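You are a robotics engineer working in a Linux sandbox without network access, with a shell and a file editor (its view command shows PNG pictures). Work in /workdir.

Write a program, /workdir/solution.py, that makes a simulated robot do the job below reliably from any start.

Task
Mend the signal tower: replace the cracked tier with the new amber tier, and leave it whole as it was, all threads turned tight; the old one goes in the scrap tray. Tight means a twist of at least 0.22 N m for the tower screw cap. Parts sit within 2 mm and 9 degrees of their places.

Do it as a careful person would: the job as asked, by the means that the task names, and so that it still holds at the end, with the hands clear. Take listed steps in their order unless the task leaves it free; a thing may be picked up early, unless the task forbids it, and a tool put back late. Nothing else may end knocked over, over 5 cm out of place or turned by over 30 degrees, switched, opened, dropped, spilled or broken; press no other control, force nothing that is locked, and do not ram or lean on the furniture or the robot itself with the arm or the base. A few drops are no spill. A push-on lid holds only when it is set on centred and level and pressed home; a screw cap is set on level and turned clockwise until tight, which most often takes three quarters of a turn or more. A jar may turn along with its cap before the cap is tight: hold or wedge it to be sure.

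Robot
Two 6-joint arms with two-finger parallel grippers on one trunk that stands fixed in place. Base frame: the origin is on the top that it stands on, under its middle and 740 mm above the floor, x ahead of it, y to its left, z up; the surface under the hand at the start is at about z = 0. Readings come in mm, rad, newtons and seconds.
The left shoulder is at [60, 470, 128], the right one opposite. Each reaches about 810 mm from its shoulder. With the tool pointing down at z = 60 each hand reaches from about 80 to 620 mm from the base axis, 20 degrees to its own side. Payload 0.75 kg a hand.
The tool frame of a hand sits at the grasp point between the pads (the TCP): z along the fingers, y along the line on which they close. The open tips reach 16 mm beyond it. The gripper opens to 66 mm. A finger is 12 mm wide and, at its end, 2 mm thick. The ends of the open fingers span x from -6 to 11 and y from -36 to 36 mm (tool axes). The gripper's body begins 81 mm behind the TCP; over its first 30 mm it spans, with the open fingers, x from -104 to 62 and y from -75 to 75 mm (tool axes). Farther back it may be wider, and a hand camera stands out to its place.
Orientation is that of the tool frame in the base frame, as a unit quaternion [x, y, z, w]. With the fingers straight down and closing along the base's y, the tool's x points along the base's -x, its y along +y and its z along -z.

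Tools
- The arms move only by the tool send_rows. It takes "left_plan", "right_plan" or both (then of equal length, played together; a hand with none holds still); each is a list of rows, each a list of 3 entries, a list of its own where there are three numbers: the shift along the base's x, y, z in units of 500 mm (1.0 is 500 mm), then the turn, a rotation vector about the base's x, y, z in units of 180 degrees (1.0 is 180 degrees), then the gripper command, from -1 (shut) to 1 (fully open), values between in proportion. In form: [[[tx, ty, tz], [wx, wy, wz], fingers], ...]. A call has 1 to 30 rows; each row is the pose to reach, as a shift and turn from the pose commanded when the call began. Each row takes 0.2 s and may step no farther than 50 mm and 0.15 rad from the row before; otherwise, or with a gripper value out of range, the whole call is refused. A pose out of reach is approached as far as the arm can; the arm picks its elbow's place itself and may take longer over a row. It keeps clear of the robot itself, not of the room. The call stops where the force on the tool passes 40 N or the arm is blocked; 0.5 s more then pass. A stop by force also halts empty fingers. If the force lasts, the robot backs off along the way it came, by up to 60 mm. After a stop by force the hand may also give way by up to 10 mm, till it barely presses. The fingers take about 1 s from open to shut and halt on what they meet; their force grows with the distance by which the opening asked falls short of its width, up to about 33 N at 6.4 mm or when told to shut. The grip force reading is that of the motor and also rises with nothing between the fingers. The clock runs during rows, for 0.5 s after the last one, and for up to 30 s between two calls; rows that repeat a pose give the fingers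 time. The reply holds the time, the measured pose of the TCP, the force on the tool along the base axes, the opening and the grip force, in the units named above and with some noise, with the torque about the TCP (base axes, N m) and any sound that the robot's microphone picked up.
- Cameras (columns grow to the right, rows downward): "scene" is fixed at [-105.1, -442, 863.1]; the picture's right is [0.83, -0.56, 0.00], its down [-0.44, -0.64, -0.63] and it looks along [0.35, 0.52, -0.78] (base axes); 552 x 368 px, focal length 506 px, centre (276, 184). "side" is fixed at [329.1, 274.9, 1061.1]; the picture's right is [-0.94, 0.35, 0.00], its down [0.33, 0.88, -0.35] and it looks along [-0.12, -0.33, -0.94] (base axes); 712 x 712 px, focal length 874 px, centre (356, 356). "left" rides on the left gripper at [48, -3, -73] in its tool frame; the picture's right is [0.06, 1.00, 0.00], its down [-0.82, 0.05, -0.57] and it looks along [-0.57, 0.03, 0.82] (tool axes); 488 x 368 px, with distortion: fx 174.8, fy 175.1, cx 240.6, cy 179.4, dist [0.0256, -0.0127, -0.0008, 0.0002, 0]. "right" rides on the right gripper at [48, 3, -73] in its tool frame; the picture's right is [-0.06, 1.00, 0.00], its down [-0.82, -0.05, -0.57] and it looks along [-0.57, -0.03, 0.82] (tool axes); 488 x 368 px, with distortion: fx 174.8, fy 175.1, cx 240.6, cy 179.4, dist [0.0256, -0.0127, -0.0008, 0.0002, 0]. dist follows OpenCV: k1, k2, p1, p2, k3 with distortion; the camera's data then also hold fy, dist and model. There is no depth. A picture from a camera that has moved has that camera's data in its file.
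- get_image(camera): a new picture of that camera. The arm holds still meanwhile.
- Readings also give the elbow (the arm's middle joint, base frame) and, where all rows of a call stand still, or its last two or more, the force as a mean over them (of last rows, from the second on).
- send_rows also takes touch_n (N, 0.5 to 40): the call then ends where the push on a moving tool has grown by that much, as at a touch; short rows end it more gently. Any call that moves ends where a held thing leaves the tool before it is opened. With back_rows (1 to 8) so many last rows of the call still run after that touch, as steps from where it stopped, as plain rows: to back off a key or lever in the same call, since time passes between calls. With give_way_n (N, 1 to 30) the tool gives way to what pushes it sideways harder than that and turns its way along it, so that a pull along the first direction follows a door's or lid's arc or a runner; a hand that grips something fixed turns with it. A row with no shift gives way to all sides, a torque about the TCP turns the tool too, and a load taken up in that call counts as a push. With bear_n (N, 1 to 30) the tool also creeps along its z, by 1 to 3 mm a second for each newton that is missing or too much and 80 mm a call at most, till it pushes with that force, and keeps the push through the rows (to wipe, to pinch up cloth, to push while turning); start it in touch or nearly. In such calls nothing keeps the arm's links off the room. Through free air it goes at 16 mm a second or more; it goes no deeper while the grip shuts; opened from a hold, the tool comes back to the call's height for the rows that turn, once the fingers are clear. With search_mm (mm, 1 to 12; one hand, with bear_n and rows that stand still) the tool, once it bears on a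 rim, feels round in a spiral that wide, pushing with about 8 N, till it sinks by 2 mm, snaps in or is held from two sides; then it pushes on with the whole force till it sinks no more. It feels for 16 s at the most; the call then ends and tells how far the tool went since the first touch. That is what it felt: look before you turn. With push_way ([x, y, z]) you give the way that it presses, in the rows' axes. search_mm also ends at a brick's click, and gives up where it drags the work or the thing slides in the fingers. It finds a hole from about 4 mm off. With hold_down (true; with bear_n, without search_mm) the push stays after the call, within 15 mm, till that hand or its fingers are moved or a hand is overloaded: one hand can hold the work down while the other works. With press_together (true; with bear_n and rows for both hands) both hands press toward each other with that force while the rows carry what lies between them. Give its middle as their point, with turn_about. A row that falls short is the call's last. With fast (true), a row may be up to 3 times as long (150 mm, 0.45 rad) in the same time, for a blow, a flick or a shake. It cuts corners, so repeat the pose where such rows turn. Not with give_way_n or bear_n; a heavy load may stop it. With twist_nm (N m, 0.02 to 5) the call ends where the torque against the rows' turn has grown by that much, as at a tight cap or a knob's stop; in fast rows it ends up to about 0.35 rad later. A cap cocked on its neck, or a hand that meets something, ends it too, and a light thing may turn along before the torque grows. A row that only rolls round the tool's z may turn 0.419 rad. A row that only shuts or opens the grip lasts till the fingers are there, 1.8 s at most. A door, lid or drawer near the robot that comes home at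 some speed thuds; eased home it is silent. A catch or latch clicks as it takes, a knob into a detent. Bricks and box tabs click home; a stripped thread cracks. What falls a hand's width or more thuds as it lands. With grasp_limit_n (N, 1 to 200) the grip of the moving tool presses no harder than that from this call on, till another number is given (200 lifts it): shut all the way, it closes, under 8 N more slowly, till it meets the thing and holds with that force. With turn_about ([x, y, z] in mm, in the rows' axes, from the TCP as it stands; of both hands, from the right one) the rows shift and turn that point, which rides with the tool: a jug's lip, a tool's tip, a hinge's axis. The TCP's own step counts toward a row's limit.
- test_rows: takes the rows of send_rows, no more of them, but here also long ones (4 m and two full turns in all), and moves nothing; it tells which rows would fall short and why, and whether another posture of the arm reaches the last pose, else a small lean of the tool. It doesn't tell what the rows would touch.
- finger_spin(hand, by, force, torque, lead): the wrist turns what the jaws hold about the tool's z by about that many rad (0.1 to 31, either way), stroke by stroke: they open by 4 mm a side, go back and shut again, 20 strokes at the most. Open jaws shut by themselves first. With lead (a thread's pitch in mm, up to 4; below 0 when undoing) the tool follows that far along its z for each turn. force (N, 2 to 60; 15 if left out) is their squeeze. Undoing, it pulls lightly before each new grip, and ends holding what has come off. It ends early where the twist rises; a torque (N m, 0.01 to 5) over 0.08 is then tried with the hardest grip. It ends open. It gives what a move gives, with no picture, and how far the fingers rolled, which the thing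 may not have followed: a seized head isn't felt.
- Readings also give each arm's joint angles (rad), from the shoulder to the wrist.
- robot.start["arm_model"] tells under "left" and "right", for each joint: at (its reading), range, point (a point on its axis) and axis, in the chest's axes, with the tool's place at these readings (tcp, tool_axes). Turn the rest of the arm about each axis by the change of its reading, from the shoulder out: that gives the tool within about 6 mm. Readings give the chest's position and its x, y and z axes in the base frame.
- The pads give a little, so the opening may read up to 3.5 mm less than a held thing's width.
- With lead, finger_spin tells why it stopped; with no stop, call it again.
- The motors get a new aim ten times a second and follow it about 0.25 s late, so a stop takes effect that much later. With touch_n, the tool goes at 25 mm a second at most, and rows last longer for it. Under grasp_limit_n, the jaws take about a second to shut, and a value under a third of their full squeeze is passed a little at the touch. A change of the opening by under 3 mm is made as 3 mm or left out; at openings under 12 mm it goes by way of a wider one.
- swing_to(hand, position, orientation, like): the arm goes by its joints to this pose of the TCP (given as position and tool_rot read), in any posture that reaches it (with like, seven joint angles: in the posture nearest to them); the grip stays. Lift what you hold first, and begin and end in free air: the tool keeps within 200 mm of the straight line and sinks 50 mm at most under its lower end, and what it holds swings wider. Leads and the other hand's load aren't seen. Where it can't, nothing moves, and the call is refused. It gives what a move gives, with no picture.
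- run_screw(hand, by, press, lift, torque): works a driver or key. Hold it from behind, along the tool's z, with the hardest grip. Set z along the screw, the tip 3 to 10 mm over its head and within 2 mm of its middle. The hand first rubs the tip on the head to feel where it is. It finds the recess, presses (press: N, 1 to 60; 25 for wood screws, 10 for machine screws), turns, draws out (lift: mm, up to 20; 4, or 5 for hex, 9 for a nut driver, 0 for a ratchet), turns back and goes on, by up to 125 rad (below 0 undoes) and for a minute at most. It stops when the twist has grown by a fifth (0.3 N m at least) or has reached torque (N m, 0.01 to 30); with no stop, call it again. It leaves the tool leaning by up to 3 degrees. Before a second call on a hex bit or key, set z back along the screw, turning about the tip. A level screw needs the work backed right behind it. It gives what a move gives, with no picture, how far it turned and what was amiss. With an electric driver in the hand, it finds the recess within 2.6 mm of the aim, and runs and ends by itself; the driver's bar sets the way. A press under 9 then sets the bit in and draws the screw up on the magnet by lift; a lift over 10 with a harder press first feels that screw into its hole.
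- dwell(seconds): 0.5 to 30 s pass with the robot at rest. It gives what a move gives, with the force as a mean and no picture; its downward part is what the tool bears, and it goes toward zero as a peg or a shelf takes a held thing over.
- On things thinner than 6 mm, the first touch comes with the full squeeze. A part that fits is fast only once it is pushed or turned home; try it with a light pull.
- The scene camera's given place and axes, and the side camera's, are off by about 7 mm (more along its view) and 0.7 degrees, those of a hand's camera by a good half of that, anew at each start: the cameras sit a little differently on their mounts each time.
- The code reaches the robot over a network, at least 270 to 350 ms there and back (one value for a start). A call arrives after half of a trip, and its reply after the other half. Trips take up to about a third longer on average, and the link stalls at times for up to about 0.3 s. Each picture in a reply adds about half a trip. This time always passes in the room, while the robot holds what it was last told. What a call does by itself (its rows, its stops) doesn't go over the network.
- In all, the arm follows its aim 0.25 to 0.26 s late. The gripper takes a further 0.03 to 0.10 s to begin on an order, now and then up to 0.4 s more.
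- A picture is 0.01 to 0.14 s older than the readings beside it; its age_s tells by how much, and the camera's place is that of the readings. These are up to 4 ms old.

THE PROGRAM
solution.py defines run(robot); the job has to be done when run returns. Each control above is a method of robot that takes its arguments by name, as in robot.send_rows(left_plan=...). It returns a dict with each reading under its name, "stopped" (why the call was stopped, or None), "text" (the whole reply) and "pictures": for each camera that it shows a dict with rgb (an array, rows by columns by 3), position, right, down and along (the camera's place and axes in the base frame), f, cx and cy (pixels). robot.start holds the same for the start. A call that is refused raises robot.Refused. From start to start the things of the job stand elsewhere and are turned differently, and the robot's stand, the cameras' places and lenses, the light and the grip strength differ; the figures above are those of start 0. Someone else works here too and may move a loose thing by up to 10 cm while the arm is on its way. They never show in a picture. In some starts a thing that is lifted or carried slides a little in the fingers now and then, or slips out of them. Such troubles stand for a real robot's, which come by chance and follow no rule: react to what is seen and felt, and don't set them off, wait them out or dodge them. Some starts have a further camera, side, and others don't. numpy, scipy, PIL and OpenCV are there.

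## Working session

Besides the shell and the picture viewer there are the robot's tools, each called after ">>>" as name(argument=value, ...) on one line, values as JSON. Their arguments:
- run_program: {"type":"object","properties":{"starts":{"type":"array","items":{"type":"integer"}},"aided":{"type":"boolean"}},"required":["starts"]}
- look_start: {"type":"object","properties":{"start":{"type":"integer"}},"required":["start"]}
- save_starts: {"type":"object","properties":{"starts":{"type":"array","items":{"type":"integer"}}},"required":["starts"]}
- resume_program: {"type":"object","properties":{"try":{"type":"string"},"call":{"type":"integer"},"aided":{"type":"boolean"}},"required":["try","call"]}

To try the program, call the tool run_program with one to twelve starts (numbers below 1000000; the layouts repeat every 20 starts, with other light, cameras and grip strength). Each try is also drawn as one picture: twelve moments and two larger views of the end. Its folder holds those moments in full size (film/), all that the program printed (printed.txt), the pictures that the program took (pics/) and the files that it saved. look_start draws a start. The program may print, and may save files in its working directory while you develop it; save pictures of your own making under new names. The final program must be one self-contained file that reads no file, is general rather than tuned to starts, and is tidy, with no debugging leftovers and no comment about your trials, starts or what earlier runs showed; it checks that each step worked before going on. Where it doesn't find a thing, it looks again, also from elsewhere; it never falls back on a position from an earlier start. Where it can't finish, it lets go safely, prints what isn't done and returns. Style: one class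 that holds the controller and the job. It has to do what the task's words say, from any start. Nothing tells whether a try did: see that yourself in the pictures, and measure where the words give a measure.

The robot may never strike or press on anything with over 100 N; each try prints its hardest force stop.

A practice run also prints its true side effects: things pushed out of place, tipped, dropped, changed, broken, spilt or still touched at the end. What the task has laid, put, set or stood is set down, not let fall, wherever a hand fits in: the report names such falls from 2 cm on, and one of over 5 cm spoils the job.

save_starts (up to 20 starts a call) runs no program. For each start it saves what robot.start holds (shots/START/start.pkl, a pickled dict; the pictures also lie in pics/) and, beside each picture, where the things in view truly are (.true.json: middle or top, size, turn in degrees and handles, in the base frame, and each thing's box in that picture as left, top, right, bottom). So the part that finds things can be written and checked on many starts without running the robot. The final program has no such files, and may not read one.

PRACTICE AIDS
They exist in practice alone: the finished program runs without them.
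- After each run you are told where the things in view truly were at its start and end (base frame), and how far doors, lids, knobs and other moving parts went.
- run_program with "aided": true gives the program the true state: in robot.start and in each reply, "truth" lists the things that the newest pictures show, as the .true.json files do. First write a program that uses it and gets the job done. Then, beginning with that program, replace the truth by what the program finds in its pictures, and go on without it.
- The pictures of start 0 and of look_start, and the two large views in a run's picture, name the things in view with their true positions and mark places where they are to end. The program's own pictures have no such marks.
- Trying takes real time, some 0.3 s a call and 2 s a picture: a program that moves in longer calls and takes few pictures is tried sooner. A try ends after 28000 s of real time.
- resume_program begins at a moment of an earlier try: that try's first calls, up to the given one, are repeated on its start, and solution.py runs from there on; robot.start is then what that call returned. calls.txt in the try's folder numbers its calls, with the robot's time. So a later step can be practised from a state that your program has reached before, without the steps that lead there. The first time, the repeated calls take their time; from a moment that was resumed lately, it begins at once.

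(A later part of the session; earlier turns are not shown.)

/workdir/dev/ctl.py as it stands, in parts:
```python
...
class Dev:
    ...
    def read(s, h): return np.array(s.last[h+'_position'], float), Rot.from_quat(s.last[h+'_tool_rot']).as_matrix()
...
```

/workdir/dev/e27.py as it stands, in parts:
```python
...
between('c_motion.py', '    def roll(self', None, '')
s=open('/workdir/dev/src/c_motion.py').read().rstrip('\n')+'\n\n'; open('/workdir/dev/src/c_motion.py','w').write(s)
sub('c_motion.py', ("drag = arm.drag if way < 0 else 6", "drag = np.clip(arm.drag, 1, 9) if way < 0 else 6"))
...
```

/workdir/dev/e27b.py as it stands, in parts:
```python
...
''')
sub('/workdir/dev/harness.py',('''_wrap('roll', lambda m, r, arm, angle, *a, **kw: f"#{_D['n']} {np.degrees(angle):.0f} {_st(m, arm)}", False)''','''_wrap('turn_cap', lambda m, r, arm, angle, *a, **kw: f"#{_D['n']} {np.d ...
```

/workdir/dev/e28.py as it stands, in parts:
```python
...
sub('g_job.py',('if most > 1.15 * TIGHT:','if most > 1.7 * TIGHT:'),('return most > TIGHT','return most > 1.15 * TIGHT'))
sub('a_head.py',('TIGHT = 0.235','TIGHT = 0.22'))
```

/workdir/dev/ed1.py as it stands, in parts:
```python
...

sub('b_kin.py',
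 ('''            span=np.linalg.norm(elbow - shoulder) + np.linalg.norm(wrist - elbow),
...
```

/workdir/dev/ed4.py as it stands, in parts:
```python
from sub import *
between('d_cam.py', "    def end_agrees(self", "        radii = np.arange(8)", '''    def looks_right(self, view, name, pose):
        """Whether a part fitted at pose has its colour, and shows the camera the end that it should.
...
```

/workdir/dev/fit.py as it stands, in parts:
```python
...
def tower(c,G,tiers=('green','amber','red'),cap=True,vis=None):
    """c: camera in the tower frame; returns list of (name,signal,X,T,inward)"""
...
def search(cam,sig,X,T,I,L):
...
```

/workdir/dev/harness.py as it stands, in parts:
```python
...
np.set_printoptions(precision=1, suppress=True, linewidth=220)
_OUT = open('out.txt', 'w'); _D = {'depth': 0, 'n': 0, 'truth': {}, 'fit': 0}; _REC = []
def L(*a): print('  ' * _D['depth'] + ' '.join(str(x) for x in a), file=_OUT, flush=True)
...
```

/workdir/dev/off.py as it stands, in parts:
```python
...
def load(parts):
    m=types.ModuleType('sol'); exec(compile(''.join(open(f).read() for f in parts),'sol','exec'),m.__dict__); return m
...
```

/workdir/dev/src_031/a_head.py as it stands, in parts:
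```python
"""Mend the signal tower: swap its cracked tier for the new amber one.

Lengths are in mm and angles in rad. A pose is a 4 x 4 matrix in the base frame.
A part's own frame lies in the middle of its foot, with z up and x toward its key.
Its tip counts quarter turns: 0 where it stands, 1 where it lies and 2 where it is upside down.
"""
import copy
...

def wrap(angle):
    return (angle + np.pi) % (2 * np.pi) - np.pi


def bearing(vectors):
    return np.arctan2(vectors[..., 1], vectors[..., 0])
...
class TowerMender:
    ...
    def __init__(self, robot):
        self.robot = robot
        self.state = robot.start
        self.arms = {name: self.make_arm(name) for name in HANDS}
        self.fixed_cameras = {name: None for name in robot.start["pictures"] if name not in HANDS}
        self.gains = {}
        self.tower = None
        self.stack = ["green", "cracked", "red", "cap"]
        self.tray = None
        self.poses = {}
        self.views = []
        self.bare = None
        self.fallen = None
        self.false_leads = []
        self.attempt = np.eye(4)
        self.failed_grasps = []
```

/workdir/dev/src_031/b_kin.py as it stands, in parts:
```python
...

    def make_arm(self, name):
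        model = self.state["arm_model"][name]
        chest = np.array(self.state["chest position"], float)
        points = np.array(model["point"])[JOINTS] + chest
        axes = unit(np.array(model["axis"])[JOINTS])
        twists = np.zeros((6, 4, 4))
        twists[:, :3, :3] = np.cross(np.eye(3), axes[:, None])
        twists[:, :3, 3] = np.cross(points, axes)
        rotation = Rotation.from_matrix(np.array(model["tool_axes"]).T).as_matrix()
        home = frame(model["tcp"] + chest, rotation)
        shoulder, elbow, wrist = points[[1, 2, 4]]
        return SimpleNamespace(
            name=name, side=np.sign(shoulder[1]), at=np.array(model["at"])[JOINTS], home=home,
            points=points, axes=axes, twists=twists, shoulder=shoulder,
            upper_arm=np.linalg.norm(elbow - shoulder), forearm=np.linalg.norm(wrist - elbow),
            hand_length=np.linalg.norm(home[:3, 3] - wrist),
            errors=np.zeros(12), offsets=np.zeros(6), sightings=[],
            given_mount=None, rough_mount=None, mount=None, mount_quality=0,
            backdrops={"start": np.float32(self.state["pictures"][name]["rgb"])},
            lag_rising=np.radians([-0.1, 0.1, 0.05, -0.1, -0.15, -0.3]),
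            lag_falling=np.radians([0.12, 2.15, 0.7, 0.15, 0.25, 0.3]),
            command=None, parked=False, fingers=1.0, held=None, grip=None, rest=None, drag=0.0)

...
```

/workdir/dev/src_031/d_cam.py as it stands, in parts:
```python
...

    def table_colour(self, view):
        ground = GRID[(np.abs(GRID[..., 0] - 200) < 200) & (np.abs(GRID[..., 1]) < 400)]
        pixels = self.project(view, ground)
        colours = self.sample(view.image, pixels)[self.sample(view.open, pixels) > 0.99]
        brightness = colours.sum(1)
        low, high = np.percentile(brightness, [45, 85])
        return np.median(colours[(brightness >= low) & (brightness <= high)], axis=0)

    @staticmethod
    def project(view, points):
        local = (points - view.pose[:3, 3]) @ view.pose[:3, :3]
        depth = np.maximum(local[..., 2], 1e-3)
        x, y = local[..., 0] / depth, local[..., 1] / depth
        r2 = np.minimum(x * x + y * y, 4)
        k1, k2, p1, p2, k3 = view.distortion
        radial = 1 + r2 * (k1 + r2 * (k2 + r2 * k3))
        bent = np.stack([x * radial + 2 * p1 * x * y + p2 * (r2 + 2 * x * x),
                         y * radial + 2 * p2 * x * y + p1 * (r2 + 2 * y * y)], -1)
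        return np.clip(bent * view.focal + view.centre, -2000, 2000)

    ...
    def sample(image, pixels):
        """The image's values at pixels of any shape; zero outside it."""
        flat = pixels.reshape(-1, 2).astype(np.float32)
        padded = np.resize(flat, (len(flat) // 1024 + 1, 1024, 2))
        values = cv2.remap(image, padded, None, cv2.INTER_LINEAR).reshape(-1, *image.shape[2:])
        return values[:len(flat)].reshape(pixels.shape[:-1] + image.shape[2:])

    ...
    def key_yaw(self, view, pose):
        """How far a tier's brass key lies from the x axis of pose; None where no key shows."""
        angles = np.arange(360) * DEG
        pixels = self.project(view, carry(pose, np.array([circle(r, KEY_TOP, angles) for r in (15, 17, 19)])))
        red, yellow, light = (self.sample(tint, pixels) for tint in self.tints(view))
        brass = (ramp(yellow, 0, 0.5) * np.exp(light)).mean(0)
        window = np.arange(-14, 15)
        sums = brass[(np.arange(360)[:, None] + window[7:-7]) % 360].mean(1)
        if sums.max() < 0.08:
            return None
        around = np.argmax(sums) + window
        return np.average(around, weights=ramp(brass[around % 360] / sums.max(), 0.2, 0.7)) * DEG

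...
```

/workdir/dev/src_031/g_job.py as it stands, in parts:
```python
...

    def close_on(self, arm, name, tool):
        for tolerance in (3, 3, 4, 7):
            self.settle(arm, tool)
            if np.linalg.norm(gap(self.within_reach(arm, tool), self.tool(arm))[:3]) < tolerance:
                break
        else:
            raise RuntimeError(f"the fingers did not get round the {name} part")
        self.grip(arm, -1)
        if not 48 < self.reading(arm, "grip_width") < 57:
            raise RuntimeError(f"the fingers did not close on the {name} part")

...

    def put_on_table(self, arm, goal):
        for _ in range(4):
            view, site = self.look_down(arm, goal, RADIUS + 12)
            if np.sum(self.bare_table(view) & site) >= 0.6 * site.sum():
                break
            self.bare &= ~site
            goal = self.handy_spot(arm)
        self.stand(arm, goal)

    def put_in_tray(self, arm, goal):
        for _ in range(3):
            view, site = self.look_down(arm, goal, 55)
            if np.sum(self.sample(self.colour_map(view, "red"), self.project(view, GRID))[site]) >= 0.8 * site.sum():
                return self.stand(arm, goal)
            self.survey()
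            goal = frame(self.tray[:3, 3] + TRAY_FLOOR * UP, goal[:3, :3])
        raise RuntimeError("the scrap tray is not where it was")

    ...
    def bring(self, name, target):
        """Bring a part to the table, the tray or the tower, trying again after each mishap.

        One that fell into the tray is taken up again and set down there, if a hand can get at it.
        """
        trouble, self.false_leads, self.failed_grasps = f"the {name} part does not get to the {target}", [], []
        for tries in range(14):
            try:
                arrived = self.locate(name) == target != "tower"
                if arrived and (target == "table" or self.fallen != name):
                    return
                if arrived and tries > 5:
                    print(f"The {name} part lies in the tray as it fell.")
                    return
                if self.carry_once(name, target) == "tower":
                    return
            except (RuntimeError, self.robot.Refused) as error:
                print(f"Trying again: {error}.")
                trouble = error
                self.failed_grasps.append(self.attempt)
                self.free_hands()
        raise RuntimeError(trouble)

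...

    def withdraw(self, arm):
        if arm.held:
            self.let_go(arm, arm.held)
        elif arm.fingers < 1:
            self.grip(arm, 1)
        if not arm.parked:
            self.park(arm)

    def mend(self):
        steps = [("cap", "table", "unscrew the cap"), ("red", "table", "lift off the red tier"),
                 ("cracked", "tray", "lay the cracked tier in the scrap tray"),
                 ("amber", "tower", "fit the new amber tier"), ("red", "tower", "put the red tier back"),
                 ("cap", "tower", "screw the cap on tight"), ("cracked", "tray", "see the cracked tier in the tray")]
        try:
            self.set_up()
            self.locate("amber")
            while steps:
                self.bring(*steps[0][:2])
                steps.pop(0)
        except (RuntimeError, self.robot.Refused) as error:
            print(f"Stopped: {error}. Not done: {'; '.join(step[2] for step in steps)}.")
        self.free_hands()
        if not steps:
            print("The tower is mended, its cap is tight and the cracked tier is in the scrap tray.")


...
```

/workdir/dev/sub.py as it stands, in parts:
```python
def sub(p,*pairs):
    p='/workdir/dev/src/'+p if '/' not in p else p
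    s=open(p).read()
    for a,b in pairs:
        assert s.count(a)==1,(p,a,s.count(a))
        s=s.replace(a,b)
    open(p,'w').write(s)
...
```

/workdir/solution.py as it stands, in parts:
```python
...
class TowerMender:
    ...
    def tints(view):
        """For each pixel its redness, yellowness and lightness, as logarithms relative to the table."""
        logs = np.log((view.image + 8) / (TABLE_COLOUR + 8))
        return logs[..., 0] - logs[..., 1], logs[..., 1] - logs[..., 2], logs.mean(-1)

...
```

```bash
cd /workdir; for r in runs/031_* runs/029_*; do grep -A3 '> seat_tier' $r/out.txt | grep -E 'move.*miss\[[^]]* -(1[0-9]|[5-9])\.[0-9]?\]' | sed -E "s/ +/ /g; s/^/${r#runs/}/" | cut -c1-150; done; cd dev; cat > /tmp/t2.py <<'EOF'
import pickle,sys,numpy as np
run,a,b,h=sys.argv[1],int(sys.argv[2]),int(sys.argv[3]),sys.argv[4]
s,rec=pickle.load(open(f'/workdir/runs/{run}/log.pkl','rb'))
for i in range(a-1,b):
    k,kw,r=rec[i]
    if k!='get_image': print(i+1,'%.1f'%r['time'],len(kw.get(h+'_plan',[])),np.round(np.array(kw[h+'_plan'][-1][0])*500,1),r[h+'_position'],r[h+'_contact_force'], [ (t['centre'],t['tilt']) for t in r.get('truth') or [] if 'red' in t['name']])
EOF
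python3 /tmp/t2.py 031_start89 356 364 left
```

```text
031_start72 move #279 r [271.6 -51.4 176.9] h43 l1.1 s0.872 F[ 3.2 -0.2 6.2] Tz-0.02 w52.9 miss[-0.1 1.7 -9.8][-1.3 0.8 -0.2]
031_start95 move #307 r [272.3 -3.1 178.3] h43 l12.1 s0.888 F[2.6 5.9 3.5] Tz0.03 w52.6 miss[ 0.5 0.3 -10.4][-1.5 0.7 0. ]
029_start48 move #316 r [176.6 -2.9 178.9] h60 l1.5 s0.888 F[0.1 2.7 3.3] Tz0.01 w52.8 miss[ 0. 1.5 -11.4][-1.7 0.6 0.1]
029_start52 move #253 r [272.2 -51.3 180.5] h57 l1.0 s0.875 F[2.5 2.8 4.8] Tz0.05 w53.0 miss[ 0.4 1.4 -11.8][-1.2 0.7 0.2]
029_start54 move #261 l [321.2 53.6 174.8] h42 l1.2 s0.903 F[ 6.4 -9.5 3.7] Tz-0.02 w52.8 miss[ 1.2 -0.6 -5.5][0.6 0.4 0.2]
357 645.0 3 [ 2.3 -1.4  0.3] [321.9, 4.5, 165.5] [-8.3, 11.6, -5.1] [([320.0, 0.0, 152.0], 1)]
358 646.4 3 [-1.3  0.8 -5.5] [321.4, 3.8, 163.7] [-0.1, -1.2, 4.9] [([320.0, 0.0, 151.0], 1)]
359 647.8 3 [-0.6 -0.3 -0.9] [321.5, 4.0, 162.1] [2.0, -3.6, 3.3] [([320.0, 0.0, 149.0], 1)]
360 649.3 3 [-0.5 -0.3 -1.1] [321.4, 3.9, 160.4] [1.6, -3.9, 3.2] [([320.0, 0.0, 147.0], 1)]
361 650.8 3 [ 0.2  0.  -1.3] [321.4, 4.1, 158.7] [3.0, -4.1, 3.6] [([320.0, 0.0, 145.0], 0)]
362 652.2 3 [ 0.2  0.  -1.6] [321.4, 4.1, 158.6] [1.3, -1.2, 3.9] [([320.0, 0.0, 145.0], 0)]
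363 653.7 3 [ 0.  -0.1 -1.8] [321.5, 4.1, 158.3] [3.3, -2.5, 13.3] [([320.0, 0.0, 145.0], 0)]
364 655.1 2 [0. 0. 0.] [322.7, 3.5, 156.4] [2.2, -4.0, 3.1] [([320.0, 0.0, 145.0], 0)]
```

```bash
cd /workdir; cat > /tmp/e7.py <<'EOF'
from sub import *
import re
p='/workdir/dev/src/g_job.py'; s=open(p).read(); n=s.count("except (RuntimeError, self.robot.Refused) as error:")
s=s.replace("except (RuntimeError, self.robot.Refused) as error:","except self.mishaps as error:"); open(p,'w').write(s); print(n)
sub('a_head.py',("        self.state = robot.start\n","        self.mishaps = (RuntimeError, np.linalg.LinAlgError, robot.Refused)\n        self.state = robot.start\n"))
EOF
PYTHONPATH=dev python3 /tmp/e7.py; bash dev/build.sh final; awk 'length>120{print FILENAME":"FNR": "length}' solution.py; python3 -m pyflakes solution.py 2>&1 | head; python3 - <<'EOF'
import ast,re,collections
s=open('/workdir/solution.py').read(); t=ast.parse(s)
names=[x.id for n in t.body if isinstance(n,ast.Assign) for x in n.targets]+[n.name for n in ast.walk(t) if isinstance(n,ast.FunctionDef)]
print('unused:',[n for n in names if len(re.findall(r'\b'+n+r'\b',s))<2])
print('classes',[n.name for n in ast.walk(t) if isinstance(n,ast.ClassDef)])
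print('no doc:',[n.name for n in ast.walk(t) if isinstance(n,ast.FunctionDef) and not ast.get_docstring(n) and n.end_lineno-n.lineno>5])
for f in ast.walk(t):
    if isinstance(f,ast.FunctionDef):
        st={x.id for x in ast.walk(f) if isinstance(x,ast.Name) and isinstance(x.ctx,ast.Store)}|{a.arg for a in f.args.args}
        ld={x.id for x in ast.walk(f) if isinstance(x,ast.Name) and isinstance(x.ctx,ast.Load)}
        u=st-ld-{'_','self'}
        if u: print(f.name,u)
print([l for l in s.split('\n') if re.search(r'open\(|truth|pickle|start \d|trial|debug',l)])
EOF
grep -n "print(" solution.py; grep -n '^ *#' solution.py | cut -c1-120
```

```text
3
1611 solution.py
python3.13: No module named pyflakes
unused: ['wrap', '__init__']
classes ['TowerMender']
no doc: ['__init__', 'make_arm', 'table_colour', 'project', 'close_on', 'put_on_table', 'put_in_tray', 'withdraw', 'mend', 'refine', 'outline', 'misses']
key_yaw {'red'}
['                trial = np.sign(wanted) * np.maximum(np.abs(wanted), least)', '                cost = np.sum((error - jacobian @ trial) ** 2) + np.sum((jacobian * scatter)[:, used] ** 2)', '                    best, step = cost, trial']
1552:                    print(f"The {name} part lies in the tray as it fell.")
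1557:                print(f"Trying again: {error}.")
1571:                    print(f"While freeing the {arm.name} hand: {error}.")
1604:            print(f"Stopped: {error}. Not done: {'; '.join(step[2] for step in steps)}.")
1607:            print("The tower is mended, its cap is tight and the cracked tier is in the scrap tray.")
21:# The kit.
43:# The hand and its way of working.
63:# Mixes of red, green and blue that rise where an edge is crossed into that colour.
70:# The map of the table.
191:    # ------------------------------------------------------------------ kinematics
292:    # ------------------------------------------------------------------ motion
481:    # ------------------------------------------------------------------ cameras
579:    # ------------------------------------------------------------------ fitting edges
821:    # ------------------------------------------------------------------ finding things by colour
941:    # ------------------------------------------------------------------ calibration
998:    # ------------------------------------------------------------------ surveying the table
1106:    # ------------------------------------------------------------------ planning
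1287:    # ------------------------------------------------------------------ taking and leaving parts
1447:    # ------------------------------------------------------------------ the cap's thread
1521:    # ------------------------------------------------------------------ the job
```

```bash
cd /workdir; cat > /tmp/e8.py <<'EOF'
from sub import *
sub('a_head.py',('''def wrap(angle):
    return (angle + np.pi) % (2 * np.pi) - np.pi


''',''),
('''"""Mend the signal tower: swap its cracked tier for the new amber one.

''','''"""Mend the signal tower: swap its cracked tier for the new amber one.

Both arms are first calibrated on the tower. Then one part at a time is found by its colour,
measured from close by, gripped, watched in the fingers, put in its place by touch and checked.

'''))
sub('/workdir/dev/harness.py',("_OUT = open(","def wrap(angle): return (angle + np.pi) % (2 * np.pi) - np.pi\n_OUT = open("))
sub('b_kin.py',("    def make_arm(self, name):\n",'    def make_arm(self, name):\n        """An arm\'s geometry, with room for what is learned about it and for what it holds."""\n'))
p='/workdir/dev/src/c_motion.py'; s=open(p).read(); open(p,'w').write(s.replace('trial','option'))
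sub('d_cam.py',("    def table_colour(self, view):\n",'    def table_colour(self, view):\n        """The colour that the lit table has in a view."""\n'),
("    def project(view, points):\n",'    def project(view, points):\n        """The pixels at which a view shows points."""\n'),
("        red, yellow, light = (self.sample(tint, pixels) for tint in self.tints(view))\n        brass","        yellow, light = (self.sample(tint, pixels) for tint in self.tints(view)[1:])\n        brass"))
sub('g_job.py',("    def close_on(self, arm, name, tool):\n",'    def close_on(self, arm, name, tool):\n        """Home in on a tool pose, shut the fingers and check that the part is between them."""\n'),
("    def put_on_table(self, arm, goal):\n",'    def put_on_table(self, arm, goal):\n        """Stand the held part at goal, or elsewhere if that place turns out not to be bare."""\n'),
("    def put_in_tray(self, arm, goal):\n",'    def put_in_tray(self, arm, goal):\n        """Stand the held part in the tray, after seeing that the tray is still there."""\n'),
("    def withdraw(self, arm):\n",'    def withdraw(self, arm):\n        """Open the hand and take it aside."""\n'),
("    def mend(self):\n",'    def mend(self):\n        """Do the job step by step, and end with the hands clear."""\n'))
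EOF
PYTHONPATH=dev python3 /tmp/e8.py; bash dev/build.sh final; awk 'length>120{print FILENAME":"FNR": "length}' solution.py; grep -n 'wrap(' solution.py; cp -r dev/src dev/src_032; md5sum solution.py; tail -75 solution.py
```

```text
1618 solution.py
6042fca44ac644c66ddfa2404585fa1e  solution.py

    def bring(self, name, target):
        """Bring a part to the table, the tray or the tower, trying again after each mishap.

        One that fell into the tray is taken up again and set down there, if a hand can get at it.
        """
        trouble, self.false_leads, self.failed_grasps = f"the {name} part does not get to the {target}", [], []
        for tries in range(14):
            try:
                arrived = self.locate(name) == target != "tower"
                if arrived and (target == "table" or self.fallen != name):
                    return
                if arrived and tries > 5:
                    print(f"The {name} part lies in the tray as it fell.")
                    return
                if self.carry_once(name, target) == "tower":
                    return
            except self.mishaps as error:
                print(f"Trying again: {error}.")
                trouble = error
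                self.failed_grasps.append(self.attempt)
                self.free_hands()
        raise RuntimeError(trouble)

    def free_hands(self):
        """Set down whatever is held, open the hands and lift them."""
        self.views = []
        for arm in self.arms.values():
            for action in (self.unload, self.unload, self.lower, self.withdraw):
                try:
                    action(arm)
                except self.mishaps as error:
                    print(f"While freeing the {arm.name} hand: {error}.")

    def unload(self, arm):
        if arm.held:
            goal = self.handy_spot(arm)
            self.failed_grasps.append(self.holding(arm, goal))
            self.put_on_table(arm, goal)

    def lower(self, arm):
        """Lower a part that can be brought nowhere else till something bears it."""
        if arm.held:
            self.feel(arm, at_height(self.tool(arm), 15))

    def withdraw(self, arm):
        """Open the hand and take it aside."""
        if arm.held:
            self.let_go(arm, arm.held)
        elif arm.fingers < 1:
            self.grip(arm, 1)
        if not arm.parked:
            self.park(arm)

    def mend(self):
        """Do the job step by step, and end with the hands clear."""
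        steps = [("cap", "table", "unscrew the cap"), ("red", "table", "lift off the red tier"),
                 ("cracked", "tray", "lay the cracked tier in the scrap tray"),
                 ("amber", "tower", "fit the new amber tier"), ("red", "tower", "put the red tier back"),
                 ("cap", "tower", "screw the cap on tight"), ("cracked", "tray", "see the cracked tier in the tray")]
        try:
            self.set_up()
            self.locate("amber")
            while steps:
                self.bring(*steps[0][:2])
                steps.pop(0)
        except self.mishaps as error:
            print(f"Stopped: {error}. Not done: {'; '.join(step[2] for step in steps)}.")
        self.free_hands()
        if not steps:
            print("The tower is mended, its cap is tight and the cracked tier is in the scrap tray.")


def run(robot):
    TowerMender(robot).mend()
```

>>> run_program(starts=[1203,2417,3368,4529,5641,6755,7810,8936,10004,11112,12258,13379])

```text
start 1203: the program ran to its end; ended at 654 s after 335 calls; force stops 0; side effects: none; picture: runs/032_start1203/film.png
truly, at the start (base frame, mm): green tier middle [120.0, -50.0, 65.0], turned -90.0 degrees; amber tier middle [247.0, -53.0, 23.0], turned -155.0 degrees; red tier middle [120.0, -50.0, 145.0], turned -90.0 degrees; tower screw cap middle [120.0, -50.0, 177.0], turned -90.0 degrees; cracked tier middle [120.0, -50.0, 105.0], turned -90.0 degrees; scrap top [170.0, 190.0, 4.0], turned -87.0 degrees; signal tower leaflet middle [415.0, 193.0, 133.0], turned -92.0 degrees; scrap tray middle [170.0, 190.0, 20.0], turned -87.0 degrees; purple tier middle [230.0, -275.0, 23.0], turned -20.0 degrees; blue tier middle [160.0, -350.0, 23.0], turned -120.0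 degrees
truly, at the end (base frame, mm): green tier middle [120.0, -50.0, 65.0], turned -90.0 degrees; amber tier middle [120.0, -50.0, 105.0], turned -90.0 degrees; red tier middle [120.0, -50.0, 145.0], turned -90.0 degrees; tower screw cap middle [120.0, -50.0, 177.0], turned -56.0 degrees; cracked tier middle [172.0, 193.0, 27.0], turned 5.0 degrees; scrap top [170.0, 190.0, 4.0], turned -87.0 degrees; blue tier middle [160.0, -350.0, 23.0], turned -120.0 degrees; purple tier middle [230.0, -275.0, 23.0], turned -20.0 degrees; signal tower leaflet middle [415.0, 193.0, 133.0], turned -92.0 degrees; scrap tray middle [170.0, 190.0, 20.0], turned -87.0 degrees
The tower is mended, its cap is tight and the cracked tier is in the scrap tray.

start 2417: the program ran to its end; ended at 779 s after 409 calls; force stops 0; side effects: none; picture: runs/032_start2417/film.png
truly, at the start (base frame, mm): green tier middle [170.0, 50.0, 65.0], turned -90.0 degrees; amber tier middle [151.0, -153.0, 23.0], turned -38.0 degrees; red tier middle [170.0, 50.0, 145.0], turned -90.0 degrees; tower screw cap middle [170.0, 50.0, 177.0], turned -90.0 degrees; cracked tier middle [170.0, 50.0, 105.0], turned -90.0 degrees; scrap top [220.0, 290.0, 4.0], turned -87.0 degrees; signal tower leaflet middle [502.0, 223.0, 133.0], turned -92.0 degrees; scrap tray middle [220.0, 290.0, 20.0], turned -87.0 degrees; blue tier middle [210.0, -250.0, 23.0], turned -120.0 degrees; purple tier middle [280.0, -175.0, 23.0], turned -20.0 degrees
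truly, at the end (base frame, mm): green tier middle [170.0, 50.0, 65.0], turned -90.0 degrees; amber tier middle [170.0, 50.0, 105.0], turned -89.0 degrees; red tier middle [170.0, 50.0, 145.0], turned -90.0 degrees; tower screw cap middle [170.0, 50.0, 177.0], turned 140.0 degrees; cracked tier middle [220.0, 283.0, 27.0], turned 51.0 degrees; scrap top [220.0, 293.0, 4.0], turned -85.0 degrees; blue tier middle [210.0, -250.0, 23.0], turned -120.0 degrees; scrap tray middle [220.0, 293.0, 20.0], turned -85.0 degrees; purple tier middle [280.0, -175.0, 23.0], turned -20.0 degrees; signal tower leaflet middle [502.0, 223.0, 133.0], turned -92.0 degrees
Trying again: the cap part slipped out of the fingers.
Trying again: the fingers did not close on the cap part.
The tower is mended, its cap is tight and the cracked tier is in the scrap tray.

start 3368: the program ran to its end; ended at 467 s after 234 calls; force stops 0; side effects: tw amber is still touched; picture: runs/032_start3368/film.png
truly, at the start (base frame, mm): green tier middle [170.0, 0.0, 65.0], turned -90.0 degrees; amber tier middle [96.0, -84.0, 23.0], turned 91.0 degrees; red tier middle [170.0, 0.0, 145.0], turned -90.0 degrees; tower screw cap middle [170.0, 0.0, 177.0], turned -90.0 degrees; cracked tier middle [170.0, 0.0, 105.0], turned -90.0 degrees; scrap top [220.0, 240.0, 4.0], turned -87.0 degrees; scrap tray middle [220.0, 240.0, 20.0], turned -87.0 degrees; blue tier middle [210.0, -300.0, 23.0], turned -120.0 degrees; signal tower leaflet middle [471.0, 309.0, 133.0], turned -86.0 degrees; purple tier middle [280.0, -225.0, 23.0], turned -20.0 degrees
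truly, at the end (base frame, mm): green tier middle [170.0, 0.0, 65.0], turned -90.0 degrees; amber tier middle [76.0, -19.0, 27.0], turned -4.0 degrees; red tier middle [194.0, -156.0, 23.0], turned 136.0 degrees; tower screw cap middle [334.0, -19.0, 9.0], turned -78.0 degrees; cracked tier middle [218.0, 234.0, 27.0], turned 51.0 degrees; scrap top [220.0, 240.0, 4.0], turned -87.0 degrees; blue tier middle [210.0, -300.0, 23.0], turned -120.0 degrees; scrap tray middle [220.0, 240.0, 20.0], turned -87.0 degrees; purple tier middle [280.0, -225.0, 23.0], turned -20.0 degrees; signal tower leaflet middle [471.0, 309.0, 133.0], turned -86.0 degrees
Trying again: the amber part slipped out of the fingers.
Trying again: no arm can take the amber part where it has come to rest.
Trying again: no arm can take the amber part where it has come to rest.
Trying again: no arm can take the amber part where it has come to rest.
Trying again: no arm can take the amber part where it has come to rest.
Trying again: no arm can take the amber part where it has come to rest.
Trying again: no arm can take the amber part where it has come to rest.
Trying again: no arm can take the amber part where it has come to rest.
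Trying again: no arm can take the amber part where it has come to rest.
Trying again: no arm can take the amber part where it has come to rest.
Trying again: no arm can take the amber part where it has come to rest.
Trying again: no arm can take the amber part where it has come to rest.
Trying again: no arm can take the amber part where it has come to rest.
Trying again: no arm can take the amber part where it has come to rest.
Stopped: no arm can take the amber part where it has come to rest. Not done: fit the new amber tier; put the red tier back; screw the cap on tight; see the cracked tier in the tray.

start 4529: the program ran to its end; ended at 838 s after 442 calls; force stops 0; side effects: none; picture: runs/032_start4529/film.png
truly, at the start (base frame, mm): green tier middle [320.0, 0.0, 65.0], turned -90.0 degrees; amber tier middle [360.0, -128.0, 23.0], turned 73.0 degrees; red tier middle [320.0, 0.0, 145.0], turned -90.0 degrees; tower screw cap middle [320.0, 0.0, 177.0], turned -90.0 degrees; cracked tier middle [320.0, 0.0, 105.0], turned -90.0 degrees; scrap top [370.0, 240.0, 4.0], turned -87.0 degrees; scrap tray middle [370.0, 240.0, 20.0], turned -87.0 degrees; purple tier middle [430.0, -225.0, 23.0], turned -20.0 degrees; blue tier middle [360.0, -300.0, 23.0], turned -120.0 degrees
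truly, at the end (base frame, mm): green tier middle [320.0, 0.0, 65.0], turned -90.0 degrees; amber tier middle [320.0, 0.0, 105.0], turned -90.0 degrees; red tier middle [320.0, 0.0, 145.0], turned -90.0 degrees; tower screw cap middle [320.0, 0.0, 177.0], turned -52.0 degrees; cracked tier middle [370.0, 234.0, 27.0], turned -39.0 degrees; scrap top [370.0, 240.0, 4.0], turned -87.0 degrees; blue tier middle [360.0, -300.0, 23.0], turned -120.0 degrees; scrap tray middle [370.0, 240.0, 20.0], turned -87.0 degrees; purple tier middle [430.0, -225.0, 23.0], turned -20.0 degrees
The tower is mended, its cap is tight and the cracked tier is in the scrap tray.

start 5641: the program ran to its end; ended at 692 s after 366 calls; force stops 0; side effects: none; picture: runs/032_start5641/film.png
truly, at the start (base frame, mm): green tier middle [220.0, -100.0, 65.0], turned -90.0 degrees; amber tier middle [328.0, -8.0, 23.0], turned 179.0 degrees; red tier middle [220.0, -100.0, 145.0], turned -90.0 degrees; tower screw cap middle [220.0, -100.0, 177.0], turned -90.0 degrees; cracked tier middle [220.0, -100.0, 105.0], turned -90.0 degrees; scrap top [270.0, 140.0, 4.0], turned -87.0 degrees; purple tier middle [330.0, -325.0, 23.0], turned -20.0 degrees; blue tier middle [260.0, -400.0, 23.0], turned -120.0 degrees
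truly, at the end (base frame, mm): green tier middle [220.0, -100.0, 65.0], turned -90.0 degrees; amber tier middle [220.0, -100.0, 105.0], turned -90.0 degrees; red tier middle [220.0, -100.0, 145.0], turned -94.0 degrees; tower screw cap middle [220.0, -100.0, 177.0], turned -145.0 degrees; cracked tier middle [276.0, 136.0, 27.0], turned -9.0 degrees; scrap top [270.0, 140.0, 4.0], turned -87.0 degrees; blue tier middle [260.0, -400.0, 23.0], turned -120.0 degrees; purple tier middle [330.0, -325.0, 23.0], turned -20.0 degrees; scrap tray middle [270.0, 140.0, 20.0], turned -87.0 degrees
The tower is mended, its cap is tight and the cracked tier is in the scrap tray.

start 6755: the program ran to its end; ended at 781 s after 435 calls; force stops 0; side effects: none; picture: runs/032_start6755/film.png
truly, at the start (base frame, mm): green tier middle [270.0, 0.0, 65.0], turned -90.0 degrees; amber tier middle [289.0, -116.0, 23.0], turned 32.0 degrees; red tier middle [270.0, 0.0, 145.0], turned -90.0 degrees; tower screw cap middle [270.0, 0.0, 177.0], turned -90.0 degrees; cracked tier middle [270.0, 0.0, 105.0], turned -90.0 degrees; scrap top [320.0, 240.0, 4.0], turned -87.0 degrees; scrap tray middle [320.0, 240.0, 20.0], turned -87.0 degrees; signal tower leaflet middle [534.0, 196.0, 133.0], turned -79.0 degrees; blue tier middle [310.0, -300.0, 23.0], turned -120.0 degrees; purple tier middle [380.0, -225.0, 23.0], turned -20.0 degrees
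truly, at the end (base frame, mm): green tier middle [270.0, 0.0, 65.0], turned -90.0 degrees; amber tier middle [270.0, 0.0, 105.0], turned -90.0 degrees; red tier middle [270.0, 0.0, 145.0], turned -89.0 degrees; tower screw cap middle [270.0, 0.0, 177.0], turned 154.0 degrees; cracked tier middle [329.0, 233.0, 27.0], turned 0.0 degrees; scrap top [320.0, 240.0, 4.0], turned -87.0 degrees; blue tier middle [310.0, -300.0, 23.0], turned -120.0 degrees; scrap tray middle [320.0, 240.0, 20.0], turned -87.0 degrees; purple tier middle [380.0, -225.0, 23.0], turned -20.0 degrees; signal tower leaflet middle [534.0, 196.0, 133.0], turned -79.0 degrees
The tower is mended, its cap is tight and the cracked tier is in the scrap tray.

start 7810: the program ran to its end; ended at 716 s after 359 calls; force stops 0; side effects: none; picture: runs/032_start7810/film.png
truly, at the start (base frame, mm): green tier middle [120.0, -50.0, 65.0], turned -90.0 degrees; amber tier middle [12.0, -179.0, 23.0], turned -76.0 degrees; red tier middle [120.0, -50.0, 145.0], turned -90.0 degrees; tower screw cap middle [120.0, -50.0, 177.0], turned -90.0 degrees; cracked tier middle [120.0, -50.0, 105.0], turned -90.0 degrees; scrap top [170.0, 190.0, 4.0], turned -87.0 degrees; purple tier middle [230.0, -275.0, 23.0], turned -20.0 degrees; blue tier middle [160.0, -350.0, 23.0], turned -120.0 degrees; signal tower leaflet middle [456.0, 149.0, 133.0], turned -73.0 degrees; scrap tray middle [170.0, 190.0, 20.0], turned -87.0 degrees
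truly, at the end (base frame, mm): green tier middle [120.0, -50.0, 65.0], turned -90.0 degrees; amber tier middle [120.0, -50.0, 105.0], turned -90.0 degrees; red tier middle [120.0, -50.0, 145.0], turned -90.0 degrees; tower screw cap middle [120.0, -50.0, 177.0], turned -122.0 degrees; cracked tier middle [167.0, 176.0, 27.0], turned 6.0 degrees; scrap top [170.0, 190.0, 4.0], turned -87.0 degrees; purple tier middle [230.0, -275.0, 23.0], turned -20.0 degrees; blue tier middle [160.0, -350.0, 23.0], turned -120.0 degrees; scrap tray middle [170.0, 190.0, 20.0], turned -87.0 degrees; signal tower leaflet middle [456.0, 149.0, 133.0], turned -73.0 degrees
The tower is mended, its cap is tight and the cracked tier is in the scrap tray.

start 8936: the program ran to its end; ended at 744 s after 369 calls; force stops 0; side effects: none; picture: runs/032_start8936/film.png
truly, at the start (base frame, mm): green tier middle [220.0, -50.0, 65.0], turned -90.0 degrees; amber tier middle [327.0, -98.0, 23.0], turned -69.0 degrees; red tier middle [220.0, -50.0, 145.0], turned -90.0 degrees; tower screw cap middle [220.0, -50.0, 177.0], turned -90.0 degrees; cracked tier middle [220.0, -50.0, 105.0], turned -90.0 degrees; scrap top [270.0, 190.0, 4.0], turned -87.0 degrees; scrap tray middle [270.0, 190.0, 20.0], turned -87.0 degrees; purple tier middle [330.0, -275.0, 23.0], turned -20.0 degrees; blue tier middle [260.0, -350.0, 23.0], turned -120.0 degrees; signal tower leaflet middle [507.0, 283.0, 133.0], turned -81.0 degrees
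truly, at the end (base frame, mm): green tier middle [220.0, -50.0, 65.0], turned -90.0 degrees; amber tier middle [220.0, -50.0, 105.0], turned -87.0 degrees; red tier middle [220.0, -50.0, 145.0], turned -90.0 degrees; tower screw cap middle [220.0, -50.0, 177.0], turned -69.0 degrees; cracked tier middle [278.0, 183.0, 27.0], turned -29.0 degrees; scrap top [270.0, 190.0, 4.0], turned -87.0 degrees; blue tier middle [260.0, -350.0, 23.0], turned -120.0 degrees; purple tier middle [330.0, -275.0, 23.0], turned -20.0 degrees; scrap tray middle [270.0, 190.0, 20.0], turned -87.0 degrees; signal tower leaflet middle [507.0, 283.0, 133.0], turned -81.0 degrees
Trying again: the amber part is not where it was.
The tower is mended, its cap is tight and the cracked tier is in the scrap tray.

start 10004: the program ran to its end; ended at 780 s after 393 calls; force stops 0; side effects: none; picture: runs/032_start10004/film.png
truly, at the start (base frame, mm): green tier middle [320.0, -100.0, 65.0], turned -90.0 degrees; amber tier middle [127.0, -135.0, 23.0], turned 139.0 degrees; red tier middle [320.0, -100.0, 145.0], turned -90.0 degrees; tower screw cap middle [320.0, -100.0, 177.0], turned -90.0 degrees; cracked tier middle [320.0, -100.0, 105.0], turned -90.0 degrees; scrap top [370.0, 140.0, 4.0], turned -87.0 degrees; purple tier middle [430.0, -325.0, 23.0], turned -20.0 degrees; blue tier middle [360.0, -400.0, 23.0], turned -120.0 degrees
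truly, at the end (base frame, mm): green tier middle [320.0, -100.0, 65.0], turned -90.0 degrees; amber tier middle [320.0, -100.0, 105.0], turned -89.0 degrees; red tier middle [320.0, -100.0, 145.0], turned -90.0 degrees; tower screw cap middle [320.0, -100.0, 177.0], turned -80.0 degrees; cracked tier middle [374.0, 139.0, 27.0], turned -30.0 degrees; scrap top [370.0, 140.0, 4.0], turned -87.0 degrees; blue tier middle [360.0, -400.0, 23.0], turned -120.0 degrees; purple tier middle [430.0, -325.0, 23.0], turned -20.0 degrees; scrap tray middle [370.0, 140.0, 20.0], turned -87.0 degrees
Trying again: the cracked part is not where it was.
The tower is mended, its cap is tight and the cracked tier is in the scrap tray.

start 11112: the program ran to its end; ended at 704 s after 362 calls; force stops 0; side effects: none; picture: runs/032_start11112/film.png
truly, at the start (base frame, mm): green tier middle [270.0, -50.0, 65.0], turned -90.0 degrees; amber tier middle [251.0, -149.0, 23.0], turned -175.0 degrees; red tier middle [270.0, -50.0, 145.0], turned -90.0 degrees; tower screw cap middle [270.0, -50.0, 177.0], turned -90.0 degrees; cracked tier middle [270.0, -50.0, 105.0], turned -90.0 degrees; scrap top [320.0, 190.0, 4.0], turned -87.0 degrees; purple tier middle [380.0, -275.0, 23.0], turned -20.0 degrees; blue tier middle [310.0, -350.0, 23.0], turned -120.0 degrees; scrap tray middle [320.0, 190.0, 20.0], turned -87.0 degrees
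truly, at the end (base frame, mm): green tier middle [270.0, -50.0, 65.0], turned -90.0 degrees; amber tier middle [270.0, -50.0, 105.0], turned -89.0 degrees; red tier middle [270.0, -50.0, 145.0], turned -90.0 degrees; tower screw cap middle [270.0, -50.0, 177.0], turned -82.0 degrees; cracked tier middle [327.0, 182.0, 27.0], turned 6.0 degrees; scrap top [320.0, 190.0, 4.0], turned -87.0 degrees; blue tier middle [310.0, -350.0, 23.0], turned -120.0 degrees; purple tier middle [380.0, -275.0, 23.0], turned -20.0 degrees; scrap tray middle [320.0, 190.0, 20.0], turned -87.0 degrees
The tower is mended, its cap is tight and the cracked tier is in the scrap tray.

start 12258: the program ran to its end; ended at 699 s after 378 calls; force stops 0; side effects: none; picture: runs/032_start12258/film.png
truly, at the start (base frame, mm): green tier middle [220.0, -50.0, 65.0], turned -90.0 degrees; amber tier middle [340.0, -155.0, 23.0], turned 85.0 degrees; red tier middle [220.0, -50.0, 145.0], turned -90.0 degrees; tower screw cap middle [220.0, -50.0, 177.0], turned -90.0 degrees; cracked tier middle [220.0, -50.0, 105.0], turned -90.0 degrees; scrap top [270.0, 190.0, 4.0], turned -87.0 degrees; purple tier middle [330.0, -275.0, 23.0], turned -20.0 degrees; blue tier middle [260.0, -350.0, 23.0], turned -120.0 degrees; scrap tray middle [270.0, 190.0, 20.0], turned -87.0 degrees
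truly, at the end (base frame, mm): green tier middle [220.0, -50.0, 65.0], turned -90.0 degrees; amber tier middle [220.0, -50.0, 105.0], turned -90.0 degrees; red tier middle [220.0, -50.0, 145.0], turned -90.0 degrees; tower screw cap middle [220.0, -50.0, 177.0], turned -54.0 degrees; cracked tier middle [282.0, 189.0, 27.0], turned -24.0 degrees; scrap top [270.0, 190.0, 4.0], turned -87.0 degrees; blue tier middle [260.0, -350.0, 23.0], turned -120.0 degrees; purple tier middle [330.0, -275.0, 23.0], turned -20.0 degrees; scrap tray middle [270.0, 190.0, 20.0], turned -87.0 degrees
The tower is mended, its cap is tight and the cracked tier is in the scrap tray.

start 13379: the program ran to its end; ended at 777 s after 388 calls; force stops 0; side effects: none; picture: runs/032_start13379/film.png
truly, at the start (base frame, mm): green tier middle [170.0, -100.0, 65.0], turned -90.0 degrees; amber tier middle [119.0, -241.0, 23.0], turned 96.0 degrees; red tier middle [170.0, -100.0, 145.0], turned -90.0 degrees; tower screw cap middle [170.0, -100.0, 177.0], turned -90.0 degrees; cracked tier middle [170.0, -100.0, 105.0], turned -90.0 degrees; scrap top [220.0, 140.0, 4.0], turned -87.0 degrees; purple tier middle [280.0, -325.0, 23.0], turned -20.0 degrees; blue tier middle [210.0, -400.0, 23.0], turned -120.0 degrees
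truly, at the end (base frame, mm): green tier middle [170.0, -100.0, 65.0], turned -90.0 degrees; amber tier middle [170.0, -100.0, 105.0], turned -90.0 degrees; red tier middle [170.0, -100.0, 145.0], turned -90.0 degrees; tower screw cap middle [170.0, -100.0, 177.0], turned -143.0 degrees; cracked tier middle [229.0, 142.0, 27.0], turned -9.0 degrees; scrap top [220.0, 140.0, 4.0], turned -87.0 degrees; purple tier middle [280.0, -325.0, 23.0], turned -20.0 degrees; blue tier middle [210.0, -400.0, 23.0], turned -120.0 degrees; scrap tray middle [220.0, 140.0, 20.0], turned -87.0 degrees
Trying again: the right arm fell short of its aim.
The tower is mended, its cap is tight and the cracked tier is in the scrap tray.
```

```bash
cd /workdir; md5sum solution.py; ls runs/032_start3368; ls runs/032_start3368/pics | tail -12; ls runs/032_start3368/film; sed -n '150,200p' runs/032_start3368/calls.txt | cut -c1-110 | head -30
```

```text
6042fca44ac644c66ddfa2404585fa1e  solution.py
calls.txt
film
film.png
pics
printed.txt
solution.py
262_scene.json
262_scene.png
263_side.json
263_side.png
264_left.json
264_left.png
265_right.json
265_right.png
266_scene.json
266_scene.png
267_side.json
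267_side.png
00_0s.png
01_42s.png
02_64s.png
03_108s.png
04_145s.png
05_213s.png
06_256s.png
07_338s.png
08_385s.png
09_430s.png
10_451s.png
11_467s.png
150 315.5 s get_image
151 317.6 s send_rows
152 319.0 s send_rows
153 320.5 s send_rows
154 321.9 s send_rows
155 323.3 s send_rows
156 324.7 s send_rows
157 326.1 s send_rows
158 327.7 s send_rows
159 330.5 s send_rows
160 335.4 s send_rows
161 336.4 s swing_to
162 336.8 s get_image
163 337.6 s get_image
164 338.3 s get_image
165 338.8 s get_image
166 347.8 s send_rows
167 350.1 s send_rows
168 350.4 s get_image
169 352.0 s send_rows
170 354.1 s send_rows
171 355.3 s send_rows
172 356.5 s send_rows
173 357.7 s send_rows
174 359.0 s send_rows
175 360.2 s send_rows
176 362.2 s send_rows
177 364.6 s send_rows
178 365.7 s swing_to
179 368.2 s send_rows
```

View /workdir/runs/032_start3368/film.png

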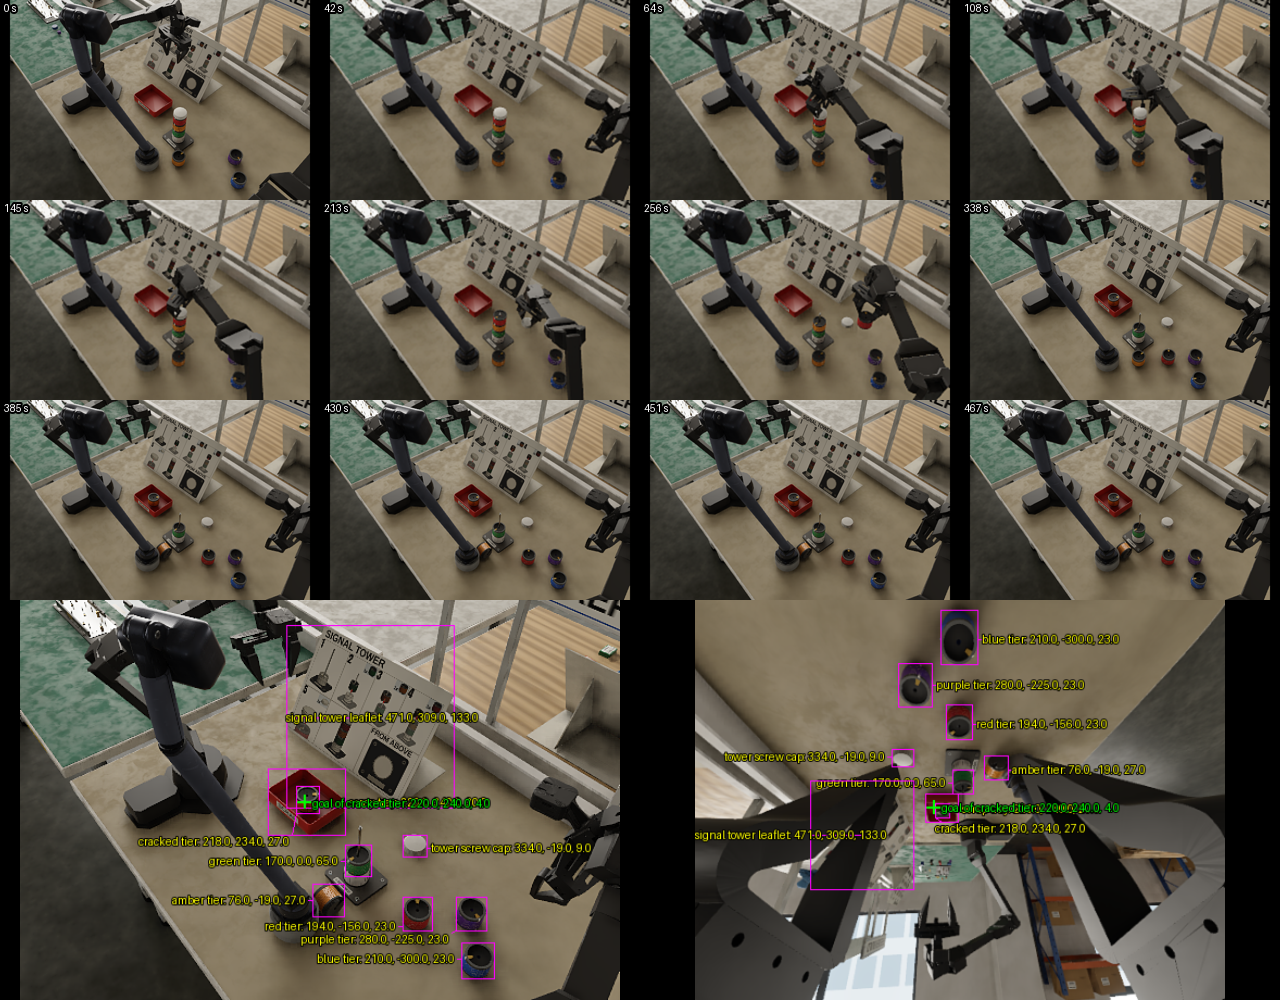

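```bash
cd /workdir && md5sum solution.py && wc -l solution.py dev/src/*.py && cat runs/032_start3368/printed.txt | tail -40 && sed -n 165,200p runs/032_start3368/calls.txt
```

```text
6042fca44ac644c66ddfa2404585fa1e  solution.py
  1618 solution.py
   189 dev/src/a_head.py
   102 dev/src/b_kin.py
   189 dev/src/c_motion.py
   342 dev/src/d_cam.py
   177 dev/src/e_find.py
   289 dev/src/f_plan.py
   330 dev/src/g_job.py
    18 dev/src/z_collect.py
  3254 total
Trying again: the amber part slipped out of the fingers.
Trying again: no arm can take the amber part where it has come to rest.
Trying again: no arm can take the amber part where it has come to rest.
Trying again: no arm can take the amber part where it has come to rest.
Trying again: no arm can take the amber part where it has come to rest.
Trying again: no arm can take the amber part where it has come to rest.
Trying again: no arm can take the amber part where it has come to rest.
Trying again: no arm can take the amber part where it has come to rest.
Trying again: no arm can take the amber part where it has come to rest.
Trying again: no arm can take the amber part where it has come to rest.
Trying again: no arm can take the amber part where it has come to rest.
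Trying again: no arm can take the amber part where it has come to rest.
Trying again: no arm can take the amber part where it has come to rest.
Trying again: no arm can take the amber part where it has come to rest.
Stopped: no arm can take the amber part where it has come to rest. Not done: fit the new amber tier; put the red tier back; screw the cap on tight; see the cracked tier in the tray.
165 338.8 s get_image
166 347.8 s send_rows
167 350.1 s send_rows
168 350.4 s get_image
169 352.0 s send_rows
170 354.1 s send_rows
171 355.3 s send_rows
172 356.5 s send_rows
173 357.7 s send_rows
174 359.0 s send_rows
175 360.2 s send_rows
176 362.2 s send_rows
177 364.6 s send_rows
178 365.7 s swing_to
179 368.2 s send_rows
180 370.0 s send_rows
181 374.6 s send_rows
182 375.7 s swing_to
183 376.0 s get_image
184 376.7 s get_image
185 377.3 s get_image
186 377.8 s get_image
187 383.5 s get_image
188 384.2 s get_image
189 384.8 s get_image
190 385.3 s get_image
191 390.8 s get_image
192 391.4 s get_image
193 392.1 s get_image
194 392.6 s get_image
195 398.1 s get_image
196 398.7 s get_image
197 399.3 s get_image
198 399.8 s get_image
199 406.0 s get_image
200 406.7 s get_image
```

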